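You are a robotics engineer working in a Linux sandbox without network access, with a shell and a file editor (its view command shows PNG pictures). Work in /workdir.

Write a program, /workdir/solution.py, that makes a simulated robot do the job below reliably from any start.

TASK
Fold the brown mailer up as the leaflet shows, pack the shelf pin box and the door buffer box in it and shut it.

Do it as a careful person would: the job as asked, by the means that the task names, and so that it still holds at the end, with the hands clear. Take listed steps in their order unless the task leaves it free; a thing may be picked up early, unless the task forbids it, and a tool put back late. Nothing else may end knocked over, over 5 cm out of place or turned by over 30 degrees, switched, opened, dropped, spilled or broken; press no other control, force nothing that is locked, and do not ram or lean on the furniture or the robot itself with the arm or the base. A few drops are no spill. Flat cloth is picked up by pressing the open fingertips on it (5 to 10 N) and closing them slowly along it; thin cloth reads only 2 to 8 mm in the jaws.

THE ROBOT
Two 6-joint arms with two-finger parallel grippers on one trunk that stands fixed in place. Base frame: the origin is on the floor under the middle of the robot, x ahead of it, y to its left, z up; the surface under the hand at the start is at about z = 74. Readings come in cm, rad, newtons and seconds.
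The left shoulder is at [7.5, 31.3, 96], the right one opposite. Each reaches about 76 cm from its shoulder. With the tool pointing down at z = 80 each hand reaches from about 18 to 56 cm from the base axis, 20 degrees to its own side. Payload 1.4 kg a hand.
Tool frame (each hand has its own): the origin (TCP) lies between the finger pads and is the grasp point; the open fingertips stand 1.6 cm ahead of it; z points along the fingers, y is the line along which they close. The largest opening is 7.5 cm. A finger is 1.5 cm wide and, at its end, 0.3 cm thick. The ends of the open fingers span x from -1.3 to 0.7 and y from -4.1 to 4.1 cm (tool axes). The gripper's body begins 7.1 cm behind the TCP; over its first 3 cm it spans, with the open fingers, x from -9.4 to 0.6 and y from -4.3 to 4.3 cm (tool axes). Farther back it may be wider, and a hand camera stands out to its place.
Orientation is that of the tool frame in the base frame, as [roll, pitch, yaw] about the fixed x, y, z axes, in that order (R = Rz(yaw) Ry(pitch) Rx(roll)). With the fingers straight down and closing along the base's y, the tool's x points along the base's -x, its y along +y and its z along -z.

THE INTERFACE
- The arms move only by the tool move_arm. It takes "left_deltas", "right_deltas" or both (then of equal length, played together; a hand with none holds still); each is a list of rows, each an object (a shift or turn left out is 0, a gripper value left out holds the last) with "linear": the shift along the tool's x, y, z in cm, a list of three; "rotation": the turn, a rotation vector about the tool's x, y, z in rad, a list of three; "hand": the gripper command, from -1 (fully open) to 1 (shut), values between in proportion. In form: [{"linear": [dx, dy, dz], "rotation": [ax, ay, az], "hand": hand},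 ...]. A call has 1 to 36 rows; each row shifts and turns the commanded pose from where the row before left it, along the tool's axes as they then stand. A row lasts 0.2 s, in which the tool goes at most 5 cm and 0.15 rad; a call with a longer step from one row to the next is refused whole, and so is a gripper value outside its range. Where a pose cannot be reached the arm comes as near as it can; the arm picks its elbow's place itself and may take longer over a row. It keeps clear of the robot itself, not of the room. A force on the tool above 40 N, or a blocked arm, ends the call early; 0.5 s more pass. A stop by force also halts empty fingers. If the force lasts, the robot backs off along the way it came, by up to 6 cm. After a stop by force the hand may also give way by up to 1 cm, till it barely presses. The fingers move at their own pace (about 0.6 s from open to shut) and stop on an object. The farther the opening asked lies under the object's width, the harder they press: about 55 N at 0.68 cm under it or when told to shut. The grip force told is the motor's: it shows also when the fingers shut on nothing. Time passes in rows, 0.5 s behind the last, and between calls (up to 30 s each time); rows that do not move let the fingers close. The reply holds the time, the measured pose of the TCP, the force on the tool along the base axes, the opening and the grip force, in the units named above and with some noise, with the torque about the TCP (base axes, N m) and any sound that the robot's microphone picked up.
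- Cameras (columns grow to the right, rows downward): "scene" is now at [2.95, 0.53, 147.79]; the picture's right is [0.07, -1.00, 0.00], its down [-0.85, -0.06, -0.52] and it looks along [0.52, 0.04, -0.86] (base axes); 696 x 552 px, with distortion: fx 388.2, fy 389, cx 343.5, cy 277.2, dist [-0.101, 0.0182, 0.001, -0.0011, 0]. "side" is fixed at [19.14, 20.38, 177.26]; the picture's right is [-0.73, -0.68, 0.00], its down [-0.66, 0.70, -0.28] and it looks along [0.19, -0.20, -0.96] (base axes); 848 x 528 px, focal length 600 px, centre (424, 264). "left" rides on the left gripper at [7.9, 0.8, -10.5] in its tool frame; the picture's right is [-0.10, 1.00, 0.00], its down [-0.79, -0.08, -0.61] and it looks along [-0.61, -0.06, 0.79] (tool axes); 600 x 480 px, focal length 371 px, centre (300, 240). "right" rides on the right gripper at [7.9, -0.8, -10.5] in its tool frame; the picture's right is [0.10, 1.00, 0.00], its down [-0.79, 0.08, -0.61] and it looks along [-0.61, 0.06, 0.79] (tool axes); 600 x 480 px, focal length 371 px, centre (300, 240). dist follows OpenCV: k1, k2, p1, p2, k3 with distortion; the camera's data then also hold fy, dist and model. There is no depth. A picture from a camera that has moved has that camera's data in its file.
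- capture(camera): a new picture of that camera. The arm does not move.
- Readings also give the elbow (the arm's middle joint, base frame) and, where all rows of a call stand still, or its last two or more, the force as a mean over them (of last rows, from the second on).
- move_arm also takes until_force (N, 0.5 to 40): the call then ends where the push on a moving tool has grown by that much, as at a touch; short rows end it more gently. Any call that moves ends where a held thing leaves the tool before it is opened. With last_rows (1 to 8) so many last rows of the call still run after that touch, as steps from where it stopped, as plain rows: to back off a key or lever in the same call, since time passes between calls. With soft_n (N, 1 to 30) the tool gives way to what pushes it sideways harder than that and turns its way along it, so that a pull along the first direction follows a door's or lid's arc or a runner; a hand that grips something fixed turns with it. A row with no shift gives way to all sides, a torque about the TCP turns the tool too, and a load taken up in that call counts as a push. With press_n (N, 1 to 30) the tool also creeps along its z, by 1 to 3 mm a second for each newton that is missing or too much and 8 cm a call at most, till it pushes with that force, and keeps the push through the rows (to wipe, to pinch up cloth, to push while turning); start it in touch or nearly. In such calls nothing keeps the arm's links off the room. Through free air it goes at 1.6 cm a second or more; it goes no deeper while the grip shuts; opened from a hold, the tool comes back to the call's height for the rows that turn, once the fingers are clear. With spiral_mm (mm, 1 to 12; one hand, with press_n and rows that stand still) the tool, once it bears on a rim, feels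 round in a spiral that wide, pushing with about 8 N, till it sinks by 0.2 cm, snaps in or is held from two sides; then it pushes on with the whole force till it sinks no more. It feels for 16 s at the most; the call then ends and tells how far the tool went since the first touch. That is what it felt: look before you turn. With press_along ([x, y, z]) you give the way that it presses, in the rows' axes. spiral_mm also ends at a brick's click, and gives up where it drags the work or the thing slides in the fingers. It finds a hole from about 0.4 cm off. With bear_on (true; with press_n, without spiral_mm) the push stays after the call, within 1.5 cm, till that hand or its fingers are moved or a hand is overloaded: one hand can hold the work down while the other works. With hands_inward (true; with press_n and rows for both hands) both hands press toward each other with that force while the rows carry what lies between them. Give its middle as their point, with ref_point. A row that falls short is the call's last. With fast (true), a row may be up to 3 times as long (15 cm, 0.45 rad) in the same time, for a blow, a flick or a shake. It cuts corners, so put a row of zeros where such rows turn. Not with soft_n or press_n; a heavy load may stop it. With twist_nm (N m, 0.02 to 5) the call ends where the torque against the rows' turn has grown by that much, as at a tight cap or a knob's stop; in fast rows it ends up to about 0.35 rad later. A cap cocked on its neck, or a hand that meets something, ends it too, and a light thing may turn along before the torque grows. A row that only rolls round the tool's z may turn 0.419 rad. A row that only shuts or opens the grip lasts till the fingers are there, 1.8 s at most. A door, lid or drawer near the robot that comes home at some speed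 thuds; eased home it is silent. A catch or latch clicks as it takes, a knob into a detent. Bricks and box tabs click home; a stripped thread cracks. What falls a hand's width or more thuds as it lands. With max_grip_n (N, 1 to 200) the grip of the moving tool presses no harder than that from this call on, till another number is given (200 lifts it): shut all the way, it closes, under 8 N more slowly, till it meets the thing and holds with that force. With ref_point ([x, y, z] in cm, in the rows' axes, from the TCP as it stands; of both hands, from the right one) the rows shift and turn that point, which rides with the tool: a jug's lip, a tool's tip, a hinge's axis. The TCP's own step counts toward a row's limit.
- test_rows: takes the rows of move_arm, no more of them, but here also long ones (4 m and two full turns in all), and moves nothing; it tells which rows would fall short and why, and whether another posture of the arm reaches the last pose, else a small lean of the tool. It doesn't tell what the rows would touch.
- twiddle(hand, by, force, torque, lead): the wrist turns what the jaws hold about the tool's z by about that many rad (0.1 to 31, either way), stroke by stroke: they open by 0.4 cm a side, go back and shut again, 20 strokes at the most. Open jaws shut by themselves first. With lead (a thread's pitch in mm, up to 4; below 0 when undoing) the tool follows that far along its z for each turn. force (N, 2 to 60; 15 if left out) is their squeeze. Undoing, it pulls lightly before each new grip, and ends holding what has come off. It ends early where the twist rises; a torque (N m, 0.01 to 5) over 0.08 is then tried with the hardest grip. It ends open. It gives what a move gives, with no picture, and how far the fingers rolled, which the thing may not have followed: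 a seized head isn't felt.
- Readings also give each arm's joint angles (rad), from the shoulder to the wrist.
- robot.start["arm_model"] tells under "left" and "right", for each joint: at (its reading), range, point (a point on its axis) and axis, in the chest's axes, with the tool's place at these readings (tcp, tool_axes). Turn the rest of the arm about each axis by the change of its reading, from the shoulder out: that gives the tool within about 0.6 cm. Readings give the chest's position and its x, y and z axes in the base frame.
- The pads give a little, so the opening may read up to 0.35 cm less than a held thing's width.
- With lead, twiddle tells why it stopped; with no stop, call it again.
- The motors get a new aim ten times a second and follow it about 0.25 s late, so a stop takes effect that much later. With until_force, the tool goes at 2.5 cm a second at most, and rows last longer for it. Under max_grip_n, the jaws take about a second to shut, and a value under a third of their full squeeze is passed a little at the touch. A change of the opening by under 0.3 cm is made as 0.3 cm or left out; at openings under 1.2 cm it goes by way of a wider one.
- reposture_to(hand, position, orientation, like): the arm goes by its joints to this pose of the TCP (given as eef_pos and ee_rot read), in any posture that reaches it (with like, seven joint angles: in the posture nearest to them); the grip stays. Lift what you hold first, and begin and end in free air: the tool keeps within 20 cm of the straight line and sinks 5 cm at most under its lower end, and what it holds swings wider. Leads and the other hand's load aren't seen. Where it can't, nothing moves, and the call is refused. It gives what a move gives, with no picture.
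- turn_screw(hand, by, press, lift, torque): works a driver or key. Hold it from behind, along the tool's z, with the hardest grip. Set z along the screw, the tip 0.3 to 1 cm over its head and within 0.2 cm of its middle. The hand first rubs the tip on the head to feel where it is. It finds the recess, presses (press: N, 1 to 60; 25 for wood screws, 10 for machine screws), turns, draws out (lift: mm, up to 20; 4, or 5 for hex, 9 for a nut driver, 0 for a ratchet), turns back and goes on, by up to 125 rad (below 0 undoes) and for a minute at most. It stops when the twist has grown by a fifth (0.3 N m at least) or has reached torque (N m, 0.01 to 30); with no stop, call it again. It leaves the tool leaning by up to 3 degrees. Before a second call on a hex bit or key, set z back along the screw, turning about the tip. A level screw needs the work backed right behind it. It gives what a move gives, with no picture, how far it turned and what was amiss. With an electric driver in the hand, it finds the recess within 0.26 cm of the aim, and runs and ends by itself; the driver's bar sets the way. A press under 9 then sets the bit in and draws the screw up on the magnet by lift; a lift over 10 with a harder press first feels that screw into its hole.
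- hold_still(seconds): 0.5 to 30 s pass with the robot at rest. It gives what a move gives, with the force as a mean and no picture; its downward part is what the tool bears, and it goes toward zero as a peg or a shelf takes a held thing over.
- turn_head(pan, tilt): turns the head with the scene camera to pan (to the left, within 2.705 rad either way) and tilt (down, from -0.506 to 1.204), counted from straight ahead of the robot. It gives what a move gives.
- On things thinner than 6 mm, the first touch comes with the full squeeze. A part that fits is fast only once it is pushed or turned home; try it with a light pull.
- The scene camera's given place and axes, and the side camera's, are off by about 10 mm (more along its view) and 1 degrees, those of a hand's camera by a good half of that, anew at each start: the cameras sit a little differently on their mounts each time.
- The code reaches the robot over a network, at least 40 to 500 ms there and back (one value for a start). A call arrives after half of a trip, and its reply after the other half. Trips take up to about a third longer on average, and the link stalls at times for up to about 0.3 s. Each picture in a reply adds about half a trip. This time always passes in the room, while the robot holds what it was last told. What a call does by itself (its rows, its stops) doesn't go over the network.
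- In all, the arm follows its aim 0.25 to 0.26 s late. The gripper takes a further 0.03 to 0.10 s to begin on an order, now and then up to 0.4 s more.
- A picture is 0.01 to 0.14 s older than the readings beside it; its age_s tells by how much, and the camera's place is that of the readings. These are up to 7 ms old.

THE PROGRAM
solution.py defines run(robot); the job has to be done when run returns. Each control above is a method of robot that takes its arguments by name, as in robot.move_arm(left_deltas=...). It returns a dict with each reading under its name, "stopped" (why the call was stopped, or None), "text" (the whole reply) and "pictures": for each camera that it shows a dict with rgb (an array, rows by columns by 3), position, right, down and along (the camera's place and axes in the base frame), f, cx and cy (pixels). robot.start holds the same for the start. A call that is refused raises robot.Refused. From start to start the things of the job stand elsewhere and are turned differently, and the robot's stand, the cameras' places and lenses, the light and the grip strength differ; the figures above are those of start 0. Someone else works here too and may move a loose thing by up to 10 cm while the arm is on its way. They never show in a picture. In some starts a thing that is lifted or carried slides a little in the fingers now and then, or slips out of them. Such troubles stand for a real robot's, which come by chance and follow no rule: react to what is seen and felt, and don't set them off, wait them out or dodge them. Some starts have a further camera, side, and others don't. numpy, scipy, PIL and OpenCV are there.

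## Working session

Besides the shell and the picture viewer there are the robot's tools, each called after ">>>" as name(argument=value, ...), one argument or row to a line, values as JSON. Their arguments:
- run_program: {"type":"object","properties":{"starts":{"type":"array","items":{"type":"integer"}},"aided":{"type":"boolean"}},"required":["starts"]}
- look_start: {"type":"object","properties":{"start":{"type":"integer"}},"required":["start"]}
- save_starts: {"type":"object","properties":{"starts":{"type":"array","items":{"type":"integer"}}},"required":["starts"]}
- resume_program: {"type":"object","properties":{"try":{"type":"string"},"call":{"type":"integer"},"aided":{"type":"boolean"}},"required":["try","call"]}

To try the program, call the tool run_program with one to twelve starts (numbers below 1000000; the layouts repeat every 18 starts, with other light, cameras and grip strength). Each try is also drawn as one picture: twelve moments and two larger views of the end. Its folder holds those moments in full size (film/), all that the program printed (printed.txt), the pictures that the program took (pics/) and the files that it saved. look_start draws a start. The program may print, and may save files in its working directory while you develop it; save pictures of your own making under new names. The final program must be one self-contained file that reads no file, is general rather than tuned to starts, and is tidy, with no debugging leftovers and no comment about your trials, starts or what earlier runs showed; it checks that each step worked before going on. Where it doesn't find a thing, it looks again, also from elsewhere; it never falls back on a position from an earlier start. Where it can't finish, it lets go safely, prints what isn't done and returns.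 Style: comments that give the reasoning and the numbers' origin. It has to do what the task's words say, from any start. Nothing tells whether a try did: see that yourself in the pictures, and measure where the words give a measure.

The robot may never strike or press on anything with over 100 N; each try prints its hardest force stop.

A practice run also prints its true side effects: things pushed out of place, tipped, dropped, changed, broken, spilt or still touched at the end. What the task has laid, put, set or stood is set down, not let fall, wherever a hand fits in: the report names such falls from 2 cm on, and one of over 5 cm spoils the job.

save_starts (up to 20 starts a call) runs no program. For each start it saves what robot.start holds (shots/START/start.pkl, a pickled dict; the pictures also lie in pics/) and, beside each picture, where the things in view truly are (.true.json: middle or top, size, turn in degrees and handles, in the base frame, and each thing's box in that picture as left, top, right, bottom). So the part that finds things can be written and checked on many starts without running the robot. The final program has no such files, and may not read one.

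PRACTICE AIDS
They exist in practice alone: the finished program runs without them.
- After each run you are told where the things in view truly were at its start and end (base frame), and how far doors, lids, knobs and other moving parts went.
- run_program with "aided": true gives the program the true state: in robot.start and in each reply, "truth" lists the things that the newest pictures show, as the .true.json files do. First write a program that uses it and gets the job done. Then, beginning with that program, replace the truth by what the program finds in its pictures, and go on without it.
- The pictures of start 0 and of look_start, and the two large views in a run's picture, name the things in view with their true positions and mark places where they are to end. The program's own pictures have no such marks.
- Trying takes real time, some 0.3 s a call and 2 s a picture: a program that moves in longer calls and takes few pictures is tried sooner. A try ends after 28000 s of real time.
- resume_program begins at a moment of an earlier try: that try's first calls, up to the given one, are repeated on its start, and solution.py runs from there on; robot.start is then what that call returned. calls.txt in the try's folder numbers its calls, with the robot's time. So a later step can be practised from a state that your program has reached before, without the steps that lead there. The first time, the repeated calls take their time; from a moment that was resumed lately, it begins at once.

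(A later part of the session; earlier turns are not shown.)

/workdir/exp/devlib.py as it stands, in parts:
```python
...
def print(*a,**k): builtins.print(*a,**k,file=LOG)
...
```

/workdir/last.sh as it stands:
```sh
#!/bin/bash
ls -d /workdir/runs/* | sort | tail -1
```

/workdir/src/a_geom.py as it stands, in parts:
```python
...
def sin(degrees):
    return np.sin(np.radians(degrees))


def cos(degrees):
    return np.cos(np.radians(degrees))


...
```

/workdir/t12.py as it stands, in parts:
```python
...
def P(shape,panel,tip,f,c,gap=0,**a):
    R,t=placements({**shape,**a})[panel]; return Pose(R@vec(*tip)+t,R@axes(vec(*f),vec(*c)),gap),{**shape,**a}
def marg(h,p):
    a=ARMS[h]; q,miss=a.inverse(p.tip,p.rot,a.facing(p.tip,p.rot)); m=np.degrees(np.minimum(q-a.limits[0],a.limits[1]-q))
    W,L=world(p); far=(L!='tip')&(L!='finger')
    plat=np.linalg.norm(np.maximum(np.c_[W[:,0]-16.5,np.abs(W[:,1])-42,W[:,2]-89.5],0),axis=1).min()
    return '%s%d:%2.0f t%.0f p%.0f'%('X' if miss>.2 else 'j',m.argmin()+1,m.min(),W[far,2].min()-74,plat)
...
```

```bash
cd /workdir; d=$(./last.sh); cat $d/log.txt | cut -c1-190;  python3 - <<X
import cv2,glob
im=cv2.imread(sorted(glob.glob('$d/pics/*scene.png'))[-1]); cv2.imwrite('v/m.png',cv2.resize(im[150:370,230:480],None,fx=3,fy=3,interpolation=cv2.INTER_CUBIC))
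X
```

```text
#272 held r [10.4  0.2  3.6] e [ 0.  -0.3  0. ] F [ 1 -3 12] g0.90 T 43.5 -0.6 -93.0 5 7 -1 89 89 | 90 80 100 90 90 f88 b88 l-44
#273 free l [-10.6  -1.1  10.4] e [-0.1 -0.3 -0.2] F [ 2  5 -2] g3.01 T 43.5 -0.6 -93.0 5 7 -1 89 78 | 90 80 100 90 90 f88 b88 l-44
#274 tipped r [10.8  0.2  3.7] e [-0.1 -0.3  0.1] F [-1  1  8] g0.90 T 43.6 -0.6 -94.0 5 7 -1 89 78 | 90 80 100 90 90 f88 b88 l-44 tilt7 z75.5
#276 under l [-22.6   0.1   0.4] e [ 0.1 -0.4 -0.3] F [-2  3 -2] g0.00 T 43.7 -0.6 -94.0 5 7 -1 89 78 | 90 80 100 90 90 f88 b88 l-44 tilt7 z75.5
#277 20 l [-21.3   0.1   2.5] e [ 0.6 -0.4  0.3] F [-2  3 -1] g0.00 T 43.6 -0.5 -94.0 12 15 4 89 78 | 90 80 100 90 90 f88 b88 l-44
#278 (30, 45) l [-19.4   0.4   6.6] e [ 0.3 -0.1 -0.1] F [-1  0 -3] g0.00 T 43.7 -0.6 -94.0 26 25 10 89 79 | 90 80 100 90 90 f88 b87 l-44
#279 (60, 75) l [-17.4   0.3  10.1] e [ 0.3 -0.2 -0.1] F [-2 -1  0] g5.45 T 43.6 -0.6 -94.0 61 22 8 89 86 | 90 80 100 90 90 f88 b87 l-44
#280 (90,) l [-14.    0.3  10.7] e [ 0.3 -0.2  0.1] F [-3 -3 -1] g5.45 T 43.6 -0.6 -94.0 80 18 6 89 88 | 90 80 101 90 90 f88 b87 l-44
#281 (20, 40, 60) l [-9.4  0.2  9.1] e [ 0.6 -0.3 -0.2] F [-3 -2  3] g5.45 T 43.6 -0.6 -94.0 90 48 12 90 90 | 90 80 101 90 90 f88 b87 l-44
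#282 (75, 90) l [-8.9  0.3  7. ] e [ 0.3 -0.2 -0.2] F [ 0 -1  4] g5.47 T 43.6 -0.6 -94.0 89 76 12 90 90 | 90 80 101 90 90 f88 b87 l-44
#283 (105, 120) l [-8.7  0.2  4.9] e [ 0.2 -0.3  0. ] F [0 1 4] g4.30 T 43.6 -0.6 -94.0 90 99 16 90 90 | 90 80 101 90 90 f88 b87 l-44
#284 (135, 150) l [-9.5  0.3  3.4] e [-0.  -0.2  0.2] F [1 3 3] g2.93 T 43.6 -0.6 -94.0 90 100 49 90 90 | 90 80 101 90 90 f88 b87 l-44
#285 shut l [-9.9  0.2  3.4] e [ 0.1 -0.1  0. ] F [-1  2  2] g1.67 T 43.6 -0.7 -93.0 89 86 80 90 90 | 90 80 101 90 90 f88 b87 l-44
#286 9 l [-10.5   0.4   3.4] e [-0.2  0.1  0. ] F [4 0 1] g1.15 T 43.6 -0.6 -93.0 90 70 106 90 90 | 90 80 101 90 90 f88 b87 l-44
#287 0 l [-10.4   0.2   3.5] e [ 0.  -0.1  0.2] F [-2 -4  0] g0.85 T 43.6 -0.6 -93.0 90 73 108 90 90 | 90 80 101 90 90 f88 b87 l-44
#288 open l [-10.4   0.4   3.5] e [-0.   0.1  0.2] F [ 0 -1  1] g2.56 T 43.6 -0.6 -93.0 90 76 103 90 90 | 90 80 100 90 90 f88 b87 l-44
0.8388214904679376 42.6 -0.3 -92.9 90 90 90 89 86 | 90 90 90 89 83 f81 b89 l-50
#293  l [-45.3 -23.1  25.8] e [-0.1 -0.2 -0.2] F [-2  2  2] g7.50 T 43.6 -0.6 -93.0 90 77 102 90 90 | 90 80 100 90 90 f88 b87 l-44
```

View /workdir/v/m.png

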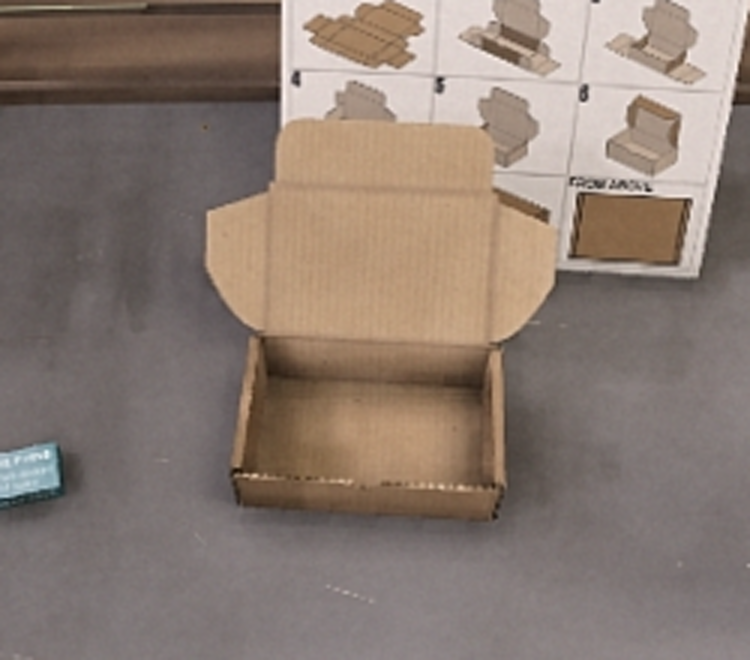

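```bash
cd /workdir
cat dev.py | head -20; cat > t13.py <<'X'
from t12 import *
for cx in (33,38):
  for lid in (-44,-15,8):
    for be in (-22,-36,-50):
        S=dict(x=cx,y=0,yaw=-90,back=88,lid=lid)
        print(cx,lid,be,' | '.join(marg('right',P(S,'right wing',(13.2,21.5,.15),(-cos(be),sin(be),0),(0,-1,0),**{'right wing':w})[0]).split()[0] for w in (0,45,90,120,135,150)))
print('tuck')
for cx in (33,38):
  for tilt in (0,20,35):
    S=dict(x=cx,y=0,yaw=-90,back=88)
    print(cx,tilt,' | '.join(marg('right',P(S,'tuck',(4,29,.15),(-sin(tilt),-cos(tilt),0),(1,0,0),lid=l,tuck=t)[0]) for l,t in ((-20,0),(5,0),(25,0),(0,30),(-30,75),(-60,120),(-85,155))))
X
python3 t13.py
```

```text
import pickle,json,glob,sys,os
for f in sorted(glob.glob('/workdir/src/[ab]*.py')): exec(compile(open(f).read(),f,'exec'))
np.set_printoptions(precision=2,suppress=True,linewidth=170)
def load(p):
    c=json.load(open(p+'.json')); c['rgb']=cv2.imread(p+'.png')[...,::-1]; return c
def draw(v,cam,shape,k=1,reach=0):
    im=cv2.resize(np.clip(v.rgb[...,::-1],0,255).astype(np.uint8),None,fx=k,fy=k,interpolation=cv2.INTER_CUBIC)
    for n,(R,t) in placements(shape).items():
        P=SLABS[n][len(SLABS[n])//2:]@R.T+t
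        if ((P-cam[0])@cam[1][:,2]).min()<1: continue
        cv2.polylines(im,[np.round(((v.project(P,cam)+.5)*k-.5)*16).astype(np.int32)],True,(0,0,255),1,cv2.LINE_AA,4)
    if reach:
        i,f,n,_=match_outline(v,cam,shape,reach)
        for q in f: cv2.circle(im,tuple(np.round((q+.5)*k-.5).astype(int)),1,(0,255,0),-1)
    return im
def grid(ims,cols,w):
    ims=[cv2.resize(i,(w,int(w*ims[0].shape[0]/ims[0].shape[1])),interpolation=cv2.INTER_AREA) for i in ims]
    while len(ims)%cols: ims.append(ims[0]*0)
    return np.vstack([np.hstack(ims[i:i+cols]) for i in range(0,len(ims),cols)])
33 -44 -22 X4: | j5:50 | j4:43 | j4: | X4: | X4:
33 -44 -36 X4: | j4:30 | j4:23 | X4: | X4: | X4:
33 -44 -50 X4: | j4: | X4: | X4: | X4: | X4:
33 -15 -22 j5:19 | j3:35 | j3:44 | j5:35 | j4: | X4:
33 -15 -36 j4:21 | j3:51 | j3:58 | j4:29 | j4: | X4:
33 -15 -50 j4:15 | j4:51 | j4:45 | j4:21 | j4: | X4:
33 8 -22 j5:20 | j3: | j3:19 | j5:15 | X4: | X4:
33 8 -36 j5:36 | j3:21 | j3:30 | j5:29 | j6: | X4:
33 8 -50 j6:47 | j3:35 | j3:42 | j6:40 | j6:19 | j6:
38 -44 -22 X4: | j4:49 | j4:38 | X4: | X4: | X4:
38 -44 -36 X4: | j4:20 | j4:13 | X4: | X4: | X4:
38 -44 -50 X4: | X4: | X4: | X4: | X4: | X4:
38 -15 -22 j4:16 | j3:46 | j3:52 | j5:35 | j4: | X4:
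38 -15 -36 j4:11 | j5:61 | j4:63 | j4:29 | j4: | X4:
38 -15 -50 j4: | j4:47 | j4:43 | j4:18 | X4: | X4:
38 8 -22 j5:20 | j3:18 | j3:25 | j5:16 | X6: | X4:
38 8 -36 j5:35 | j3:30 | j3:36 | j5:31 | j6:17 | X4:
38 8 -50 j6:45 | j3:45 | j3:49 | j5:45 | j6:27 | j6:
tuck
33 0 X4: 0 t28 p30 | X4: 0 t31 p23 | j4:30 t27 p15 | j4:33 t28 p19 | j5:57 t23 p19 | j5:49 t15 p12 | j5:44 t7 p6
33 20 X4: 0 t27 p30 | j4:21 t29 p23 | j4:50 t27 p15 | j4:53 t27 p18 | j6:58 t22 p19 | j3:48 t14 p12 | j4:28 t7 p6
33 35 X4: 0 t24 p30 | j4:35 t26 p22 | j3:53 t24 p14 | j3:58 t24 p18 | j3:50 t21 p19 | j3:41 t14 p12 | j4:18 t6 p7
38 0 X4: 0 t28 p35 | X4: 0 t31 p27 | j4:29 t27 p19 | j4:32 t28 p23 | j4:59 t23 p23 | j5:52 t15 p15 | j6:48 t7 p11
38 20 X4: 0 t27 p35 | j4:14 t29 p27 | j4:49 t27 p18 | j4:52 t27 p23 | j6:55 t22 p23 | j6:47 t14 p15 | j4:33 t7 p11
38 35 X4: 0 t24 p34 | j4:29 t26 p26 | j3:61 t24 p18 | j6:58 t24 p22 | j6:51 t21 p23 | j6:44 t14 p16 | j4:25 t6 p12
```

```bash
cd /workdir && ls && ls src exp && cat mk.sh last.sh && wc -l src/*.py exp/devlib.py && cat src/a_geom.py src/b3_rig.py
```

```text
__pycache__
chk.py
dev.py
dry.py
exp
kin.py
last.sh
lib0.py
mk.sh
mont.py
pics
rect.py
runs
shots
solution.py
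src
start0
t1.py
t10.py
t11.py
t12.py
t13.py
t2.py
t3.py
t4.py
t5.py
t6.py
t7.py
t8.py
t9.py
tab.py
v
exp:
common.py
devlib.py
e1.py
e10.py
e11.py
e12.py
e2.py
e3.py
e4.py
e5.py
e6.py
e7.py
e8.py
e9.py
f1.py
f2.py
g1.py
g2.py
g3.py
g4.py
g5.py
g6.py
g7.py
h1.py
h2.py
h3.py
h4.py
h5.py
h6.py
h7.py
h8.py
h9.py

src:
a_geom.py
b1_vision.py
b2_arm.py
b3_rig.py
b4_find.py
c1_moves.py
c2_fold.py
#!/bin/bash
# dev build: src + dev helpers + experiment file [run number, call to resume from]
cd /workdir; cat src/*.py exp/devlib.py "$1" > solution.py
if [ -n "$2" ]; then python3 - "$2" "$3" >> solution.py <<'X'
import sys,glob,pickle
d=sorted(glob.glob('/workdir/runs/%03d_*'%int(sys.argv[1])))
d=[x for x in d if len(sys.argv[1].split())==1][-1] if len(d)==1 else [x for x in d if x.endswith('start'+__import__('os').environ['S'])][0]
S=pickle.load(open(d+'/state.pkl','rb')); n=int(sys.argv[2])
print('RESUME_CALL=%d\nRESUME_STATE=%r'%(n,S[n])); print(d,file=sys.stderr)
X
fi
python3 -m py_compile solution.py
#!/bin/bash
ls -d /workdir/runs/* | sort | tail -1
  107 src/a_geom.py
  141 src/b1_vision.py
   67 src/b2_arm.py
  178 src/b3_rig.py
  116 src/b4_find.py
  105 src/c1_moves.py
  165 src/c2_fold.py
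   74 exp/devlib.py
  953 total
import cv2
import numpy as np
from scipy.spatial.transform import Rotation

# ---------------------------------------------------------------- geometry
# Lengths are in cm and angles in degrees unless a name says otherwise.

TABLE = 74.0
UP = np.array([0.0, 0.0, 1.0])


def vec(*values):
    return np.array(values, float)


def unit(v):
    return np.asarray(v, float) / np.linalg.norm(v)


def sin(degrees):
    return np.sin(np.radians(degrees))


def cos(degrees):
    return np.cos(np.radians(degrees))


def wrap(degrees, period=360):
    return (degrees + period / 2) % period - period / 2


def exp_rot(w):
    """Rotation matrix of a rotation vector in rad."""
    return cv2.Rodrigues(np.asarray(w, float))[0]


def log_rot(matrix):
    return Rotation.from_matrix(matrix).as_rotvec()


def turn(axis, degrees):
    return exp_rot(unit(axis) * np.radians(degrees))


def axes(z, x):
    """Tool axes with the fingers along z and the camera's side as near to x as may be."""
    z = unit(z)
    x = unit(x - z * np.dot(x, z))
    return np.stack([x, np.cross(z, x), z], 1)


# ---------------------------------------------------------------- the blank
# Mailer frame: origin on the table under the middle of the base, x to the right,
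# y toward the lid. The outline was traced from a rectified picture of the flat blank.

CARD = 0.3
HALF_X, HALF_Y, WALL = 10.8, 6.65, 6.3
EAR_X, EAR = 10.48, 6.15
RIM_X, INNER_X, SIDE_X = 17.1, 17.8, 23.85
LID_Y, TUCK_Y, TUCK = 12.95, 25.95, 5.7
WING_X, WING = 9.65, 5.45


def blank_panels():
    """name -> (parent, point on the crease, crease axis, convex outline); parents come first."""
    def both(half):
        return half + [(-x, y) for x, y in half[::-1]]

    panels = {
        "base": (None, None, None, both([(HALF_X, -HALF_Y), (HALF_X, HALF_Y)])),
        "front": ("base", (0, -HALF_Y), (-1, 0, 0), both([(EAR_X, -LID_Y), (EAR_X, -HALF_Y)])),
        "back": ("base", (0, HALF_Y), (1, 0, 0), both([(EAR_X, HALF_Y), (EAR_X, LID_Y)])),
        "lid": ("back", (0, LID_Y), (1, 0, 0), both([(WING_X, LID_Y), (WING_X, TUCK_Y)])),
        "tuck": ("lid", (0, TUCK_Y), (1, 0, 0),
                 both([(9.27, TUCK_Y), (9.27, 29.8), (9.0, 30.7), (8.3, 31.4), (7.4, TUCK_Y + TUCK)])),
    }
    ear = [(EAR_X, 7.0), (EAR_X + EAR, 7.0), (EAR_X + EAR, 11.1), (14.3, 12.45), (EAR_X, 12.75)]
    right = {
        "front ear": ("front", EAR_X, [(x, -y) for x, y in ear]),
        "back ear": ("back", EAR_X, ear),
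        "outer": ("base", HALF_X, [(HALF_X, -6.7), (RIM_X, -6.7), (RIM_X, 6.7), (HALF_X, 6.7)]),
        "rim": ("outer", RIM_X, [(RIM_X, -6.35), (INNER_X, -6.35), (INNER_X, 6.35), (RIM_X, 6.35)]),
        "inner": ("rim", INNER_X, [(INNER_X, -6.35), (SIDE_X, -6.1), (SIDE_X, 6.1), (INNER_X, 6.35)]),
        "wing": ("lid", WING_X, [(WING_X, 13.15), (10.9, 13.5), (12.2, 14.35), (13.5, 15.8),
                                 (WING_X + WING, 18.5), (WING_X + WING, 23.4), (WING_X, 25.25)]),
    }
    for side, s in (("right", 1), ("left", -1)):
        for name, (parent, x0, outline) in right.items():
            parent = parent if parent in panels else f"{side} {parent}"
            panels[f"{side} {name}"] = (parent, (s * x0, 0), (0, -s, 0), [(s * x, y) for x, y in outline])
    return panels


PANELS = blank_panels()


def placements(shape):
    """name -> (R, t) that takes a point of the flat blank to the base frame.

    shape holds the mailer's x, y and yaw, and the angle of each crease that isn't flat."""
    out = {"base": (turn(UP, shape["yaw"]), vec(shape["x"], shape["y"], TABLE))}
    for name, (parent, point, axis, _) in PANELS.items():
        if parent:
            rot, shift = out[parent]
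            bend, pivot = turn(axis, shape.get(name, 0)), vec(*point, CARD / 2)
            out[name] = (rot @ bend, rot @ (pivot - bend @ pivot) + shift)
    return out


class Trouble(Exception):
    """A step could not be done."""


class Pose:
    """Where a hand's tip is to be, its axes, its opening, and its push (N) and twist (N cm) there."""

    def __init__(self, tip, rot, gap=0.0, push=(0, 0, 0), twist=(0, 0, 0)):
        self.tip, self.rot, self.gap, self.push, self.twist = vec(*tip), rot, gap, vec(*push), vec(*twist)

    def but(self, **changes):
        return Pose(**{**vars(self), **changes})

    def shifted(self, by):
        return self.but(tip=self.tip + by)

    def toward(self, other, t):
        rot = self.rot @ exp_rot(t * log_rot(self.rot.T @ other.rot))
        return Pose(rot=rot, **{name: value + t * (vars(other)[name] - value)
                                for name, value in vars(self).items() if name != "rot"})

    def rows_to(self, other, step):
        """Rows needed to get there; a turn counts as the way of a point 25 cm out."""
        way = max(np.linalg.norm(other.tip - self.tip), 25 * np.linalg.norm(log_rot(self.rot.T @ other.rot)))
        return max(1, int(np.ceil(max(way / step, np.linalg.norm(other.push - self.push) / 4,
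                                      abs(other.gap - self.gap) / (2.5 * step)))))


class Rig:
    """The robot, moved in true poses."""

    def __init__(self, robot):
        self.robot, self.reading = robot, robot.start
        chest = vec(*robot.start["chest position"])
        self.arms = {h: Arm(robot.start["arm_model"][h], chest) for h in HANDS}
        self.mounts = {name: np.zeros(6) for name in HANDS + ("scene",)}
        self.aim, self.goal, self.guess = {}, {}, {}
        for hand in HANDS:
            self.restart(hand, self.opening(hand))

    def angles(self, hand):
        return vec(*self.reading[hand + "_joint angles"])[JOINTS]

    def opening(self, hand):
        return self.reading[hand + "_finger_gap"]

    def force(self, hand):
        """The force on the tool."""
        return vec(*self.reading[hand + "_wrist_force"])

    def pose(self, hand):
        """Where the hand truly is."""
        arm, angles = self.arms[hand], self.angles(hand)
        # The load is told better by how far the joints lag than by the force reading.
        aimed, _ = arm.inverse(self.aim[hand][0] + self.aim[hand][1] @ TIP, self.aim[hand][1], angles)
        bent = FLEX / SOFTNESS * (angles - aimed)
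        return Pose(*arm.forward(angles + arm.error(angles) + bent)[:2], self.opening(hand))

    def restart(self, hand, gap):
        """After a stop the robot counts its rows from where the hand stands."""
        rot = Rotation.from_euler("xyz", self.reading[hand + "_ee_rot"]).as_matrix()
        self.aim[hand] = vec(*self.reading[hand + "_eef_pos"]), rot
        self.goal[hand] = Pose(*self.aim[hand], gap)
        self.retell(hand)

    def retell(self, hand):
        """Takes the goal from where the hand stands."""
        self.guess[hand] = self.angles(hand) + self.arms[hand].error(self.angles(hand))
        self.goal[hand] = Pose(*self.arms[hand].forward(self.guess[hand])[:2], self.goal[hand].gap)

    def rows(self, hand, poses):
        """The rows for these poses, each with the aim and the angles that it leaves."""
        arm, angles, (place, rot), out = self.arms[hand], self.guess[hand], self.aim[hand], []
        for pose in poses:
            angles, miss = arm.inverse(pose.tip, pose.rot, angles)
            if miss > 1.0:
                raise Trouble(f"the {hand} hand can't reach {np.round(pose.tip, 1)}")
            # A soft joint pushes by being aimed beyond where it can go.
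            lead = (SOFTNESS + FLEX) * (arm.forward(angles)[2].T @ np.r_[pose.push, pose.twist])
            tip, new_rot, _ = arm.forward(np.clip(angles - arm.error(angles) + lead, *arm.limits))
            new_place = tip - new_rot @ TIP
            shift, spin = new_place - place, log_rot(rot.T @ new_rot)
            count = int(max(np.linalg.norm(shift) / 4.9, np.linalg.norm(spin) / 0.148)) + 1
            for _ in range(count):
                row = {"linear": (rot.T @ shift / count).tolist(), "rotation": (spin / count).tolist(),
                       "hand": float(np.clip(1 - 2 * pose.gap / OPEN, -1, 1))}
                place, rot = place + shift / count, rot @ exp_rot(spin / count)
                out.append((row, (place, rot), angles, pose))
        return out

    def play(self, tracks, **options):
        """Plays a pose a row. Returns False if the robot ended it early."""
        rows = {hand: self.rows(hand, poses) for hand, poses in tracks.items()}
        length = max(map(len, rows.values()))
        for hand, steps in rows.items():
            steps += [({"hand": steps[-1][0]["hand"]},) + steps[-1][1:]] * (length - len(steps))
        for first in range(0, length, 36):
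            part = {hand: steps[first:first + 36] for hand, steps in rows.items()}
            self.reading = self.robot.move_arm(
                **{hand + "_deltas": [step[0] for step in steps] for hand, steps in part.items()}, **options)
            whole = True
            for hand, steps in part.items():
                _, self.aim[hand], self.guess[hand], self.goal[hand] = steps[-1]
                if self.reading["stopped"] or hand + " hand out of reach" in self.reading["text"]:
                    self.restart(hand, self.goal[hand].gap)
                    whole = False
            if not whole:
                return False
        return True

    def move(self, hand, *poses, **options):
        return self.move_together({hand: poses}, **options)

    def move_together(self, ways, step=2.5, **options):
        """Each hand goes through its poses in straight lines, in time with the other, step cm a row."""
        tracks, last = {hand: [] for hand in ways}, dict(self.goal)
        for poses in zip(*ways.values()):
            count = max(last[hand].rows_to(pose, step) for hand, pose in zip(ways, poses))
            for hand, pose in zip(ways, poses):
                tracks[hand] += [last[hand].toward(pose, (k + 1) / count) for k in range(count)]
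                last[hand] = pose
        return self.play(tracks, **options)

    def joint_track(self, hand, pose):
        """Poses on the way that turns each joint evenly, which no joint's end can cut off."""
        arm, begin, first = self.arms[hand], self.guess[hand], self.goal[hand]
        end, miss = arm.inverse(pose.tip, pose.rot, arm.facing(pose.tip, pose.rot))
        if miss > 1.0:
            raise Trouble(f"the {hand} hand can't reach {np.round(pose.tip, 1)}")
        count = int(max(np.linalg.norm(pose.tip - first.tip) / 3.5, np.linalg.norm(end - begin) / 0.13)) + 1
        return [Pose(*arm.forward(begin + (end - begin) * k / count)[:2], pose.gap) for k in range(1, count + 1)]

    def travel(self, **poses):
        """Free moves of one hand or both."""
        return self.play({hand: self.joint_track(hand, pose) for hand, pose in poses.items()})

    def wait(self, seconds):
        self.reading = self.robot.hold_still(seconds=seconds)

    def look(self, camera):
        """A picture, with its camera where it truly is."""
        view = View(self.robot.capture(camera=camera)["pictures"][camera])
        if camera in HANDS:
            view.angles = self.angles(camera)
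            tip, rot, _ = self.arms[camera].forward(view.angles)
            view.mount = rot.T @ (view.position - tip), rot.T @ view.axes
            view.given = self.hand_camera(camera, view, self.arms[camera].zero, np.zeros(6))
            grey = cv2.GaussianBlur(view.rgb.mean(2), (0, 0), 2)
            fingers = grey < 0.42 * np.percentile(grey, 85)
            view.hidden = cv2.dilate(fingers.astype(np.uint8), np.ones((5, 5)))
        else:
            view.given = view.position, view.axes
        view.position, view.axes = nudged(view.given, self.mounts[camera])
        self.hide_robot(view, camera)
        return view

    def hand_camera(self, hand, view, zero, mount):
        arm = self.arms[hand]
        tip, rot, _ = arm.forward(view.angles + arm.error(view.angles, zero))
        return nudged((tip + rot @ view.mount[0], rot @ view.mount[1]), mount)

    def hide_robot(self, view, camera):
        """Marks what the trunk's deck and the arms cover in the head's picture."""
        if camera != "scene":
            return
        deck = np.array([(x, y, 89.3) for x in (0, 16.8) for y in (-42, 42)])
        fill_hull(view.hidden, view.project(deck))
        ball = np.array([unit(v) for v in np.mgrid[-1:2, -1:2, -1:2].reshape(3, -1).T if v.any()])
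        for hand in HANDS:
            pose, elbow = self.pose(hand), vec(*self.reading[hand + "_elbow"])
            palm, wrist = (pose.tip + pose.rot @ vec(-4.5, 0, -back) for back in (11, 27))
            shoulder = self.arms[hand].points[0] * [1, 1, 0] + vec(0, 0, 96)
            links = [(shoulder, 6, elbow, 6.5), (elbow, 8, wrist, 7.5), (wrist, 6.5, palm, 7.5),
                     (palm, 7.5, pose.tip, 1 + pose.gap / 2), (palm, 4, pose.tip + pose.rot @ vec(8.5, 0, -12.5), 2.5)]
            for a, size_a, b, size_b in links:
                fill_hull(view.hidden, view.project(np.vstack([a + size_a * ball, b + size_b * ball])))
```

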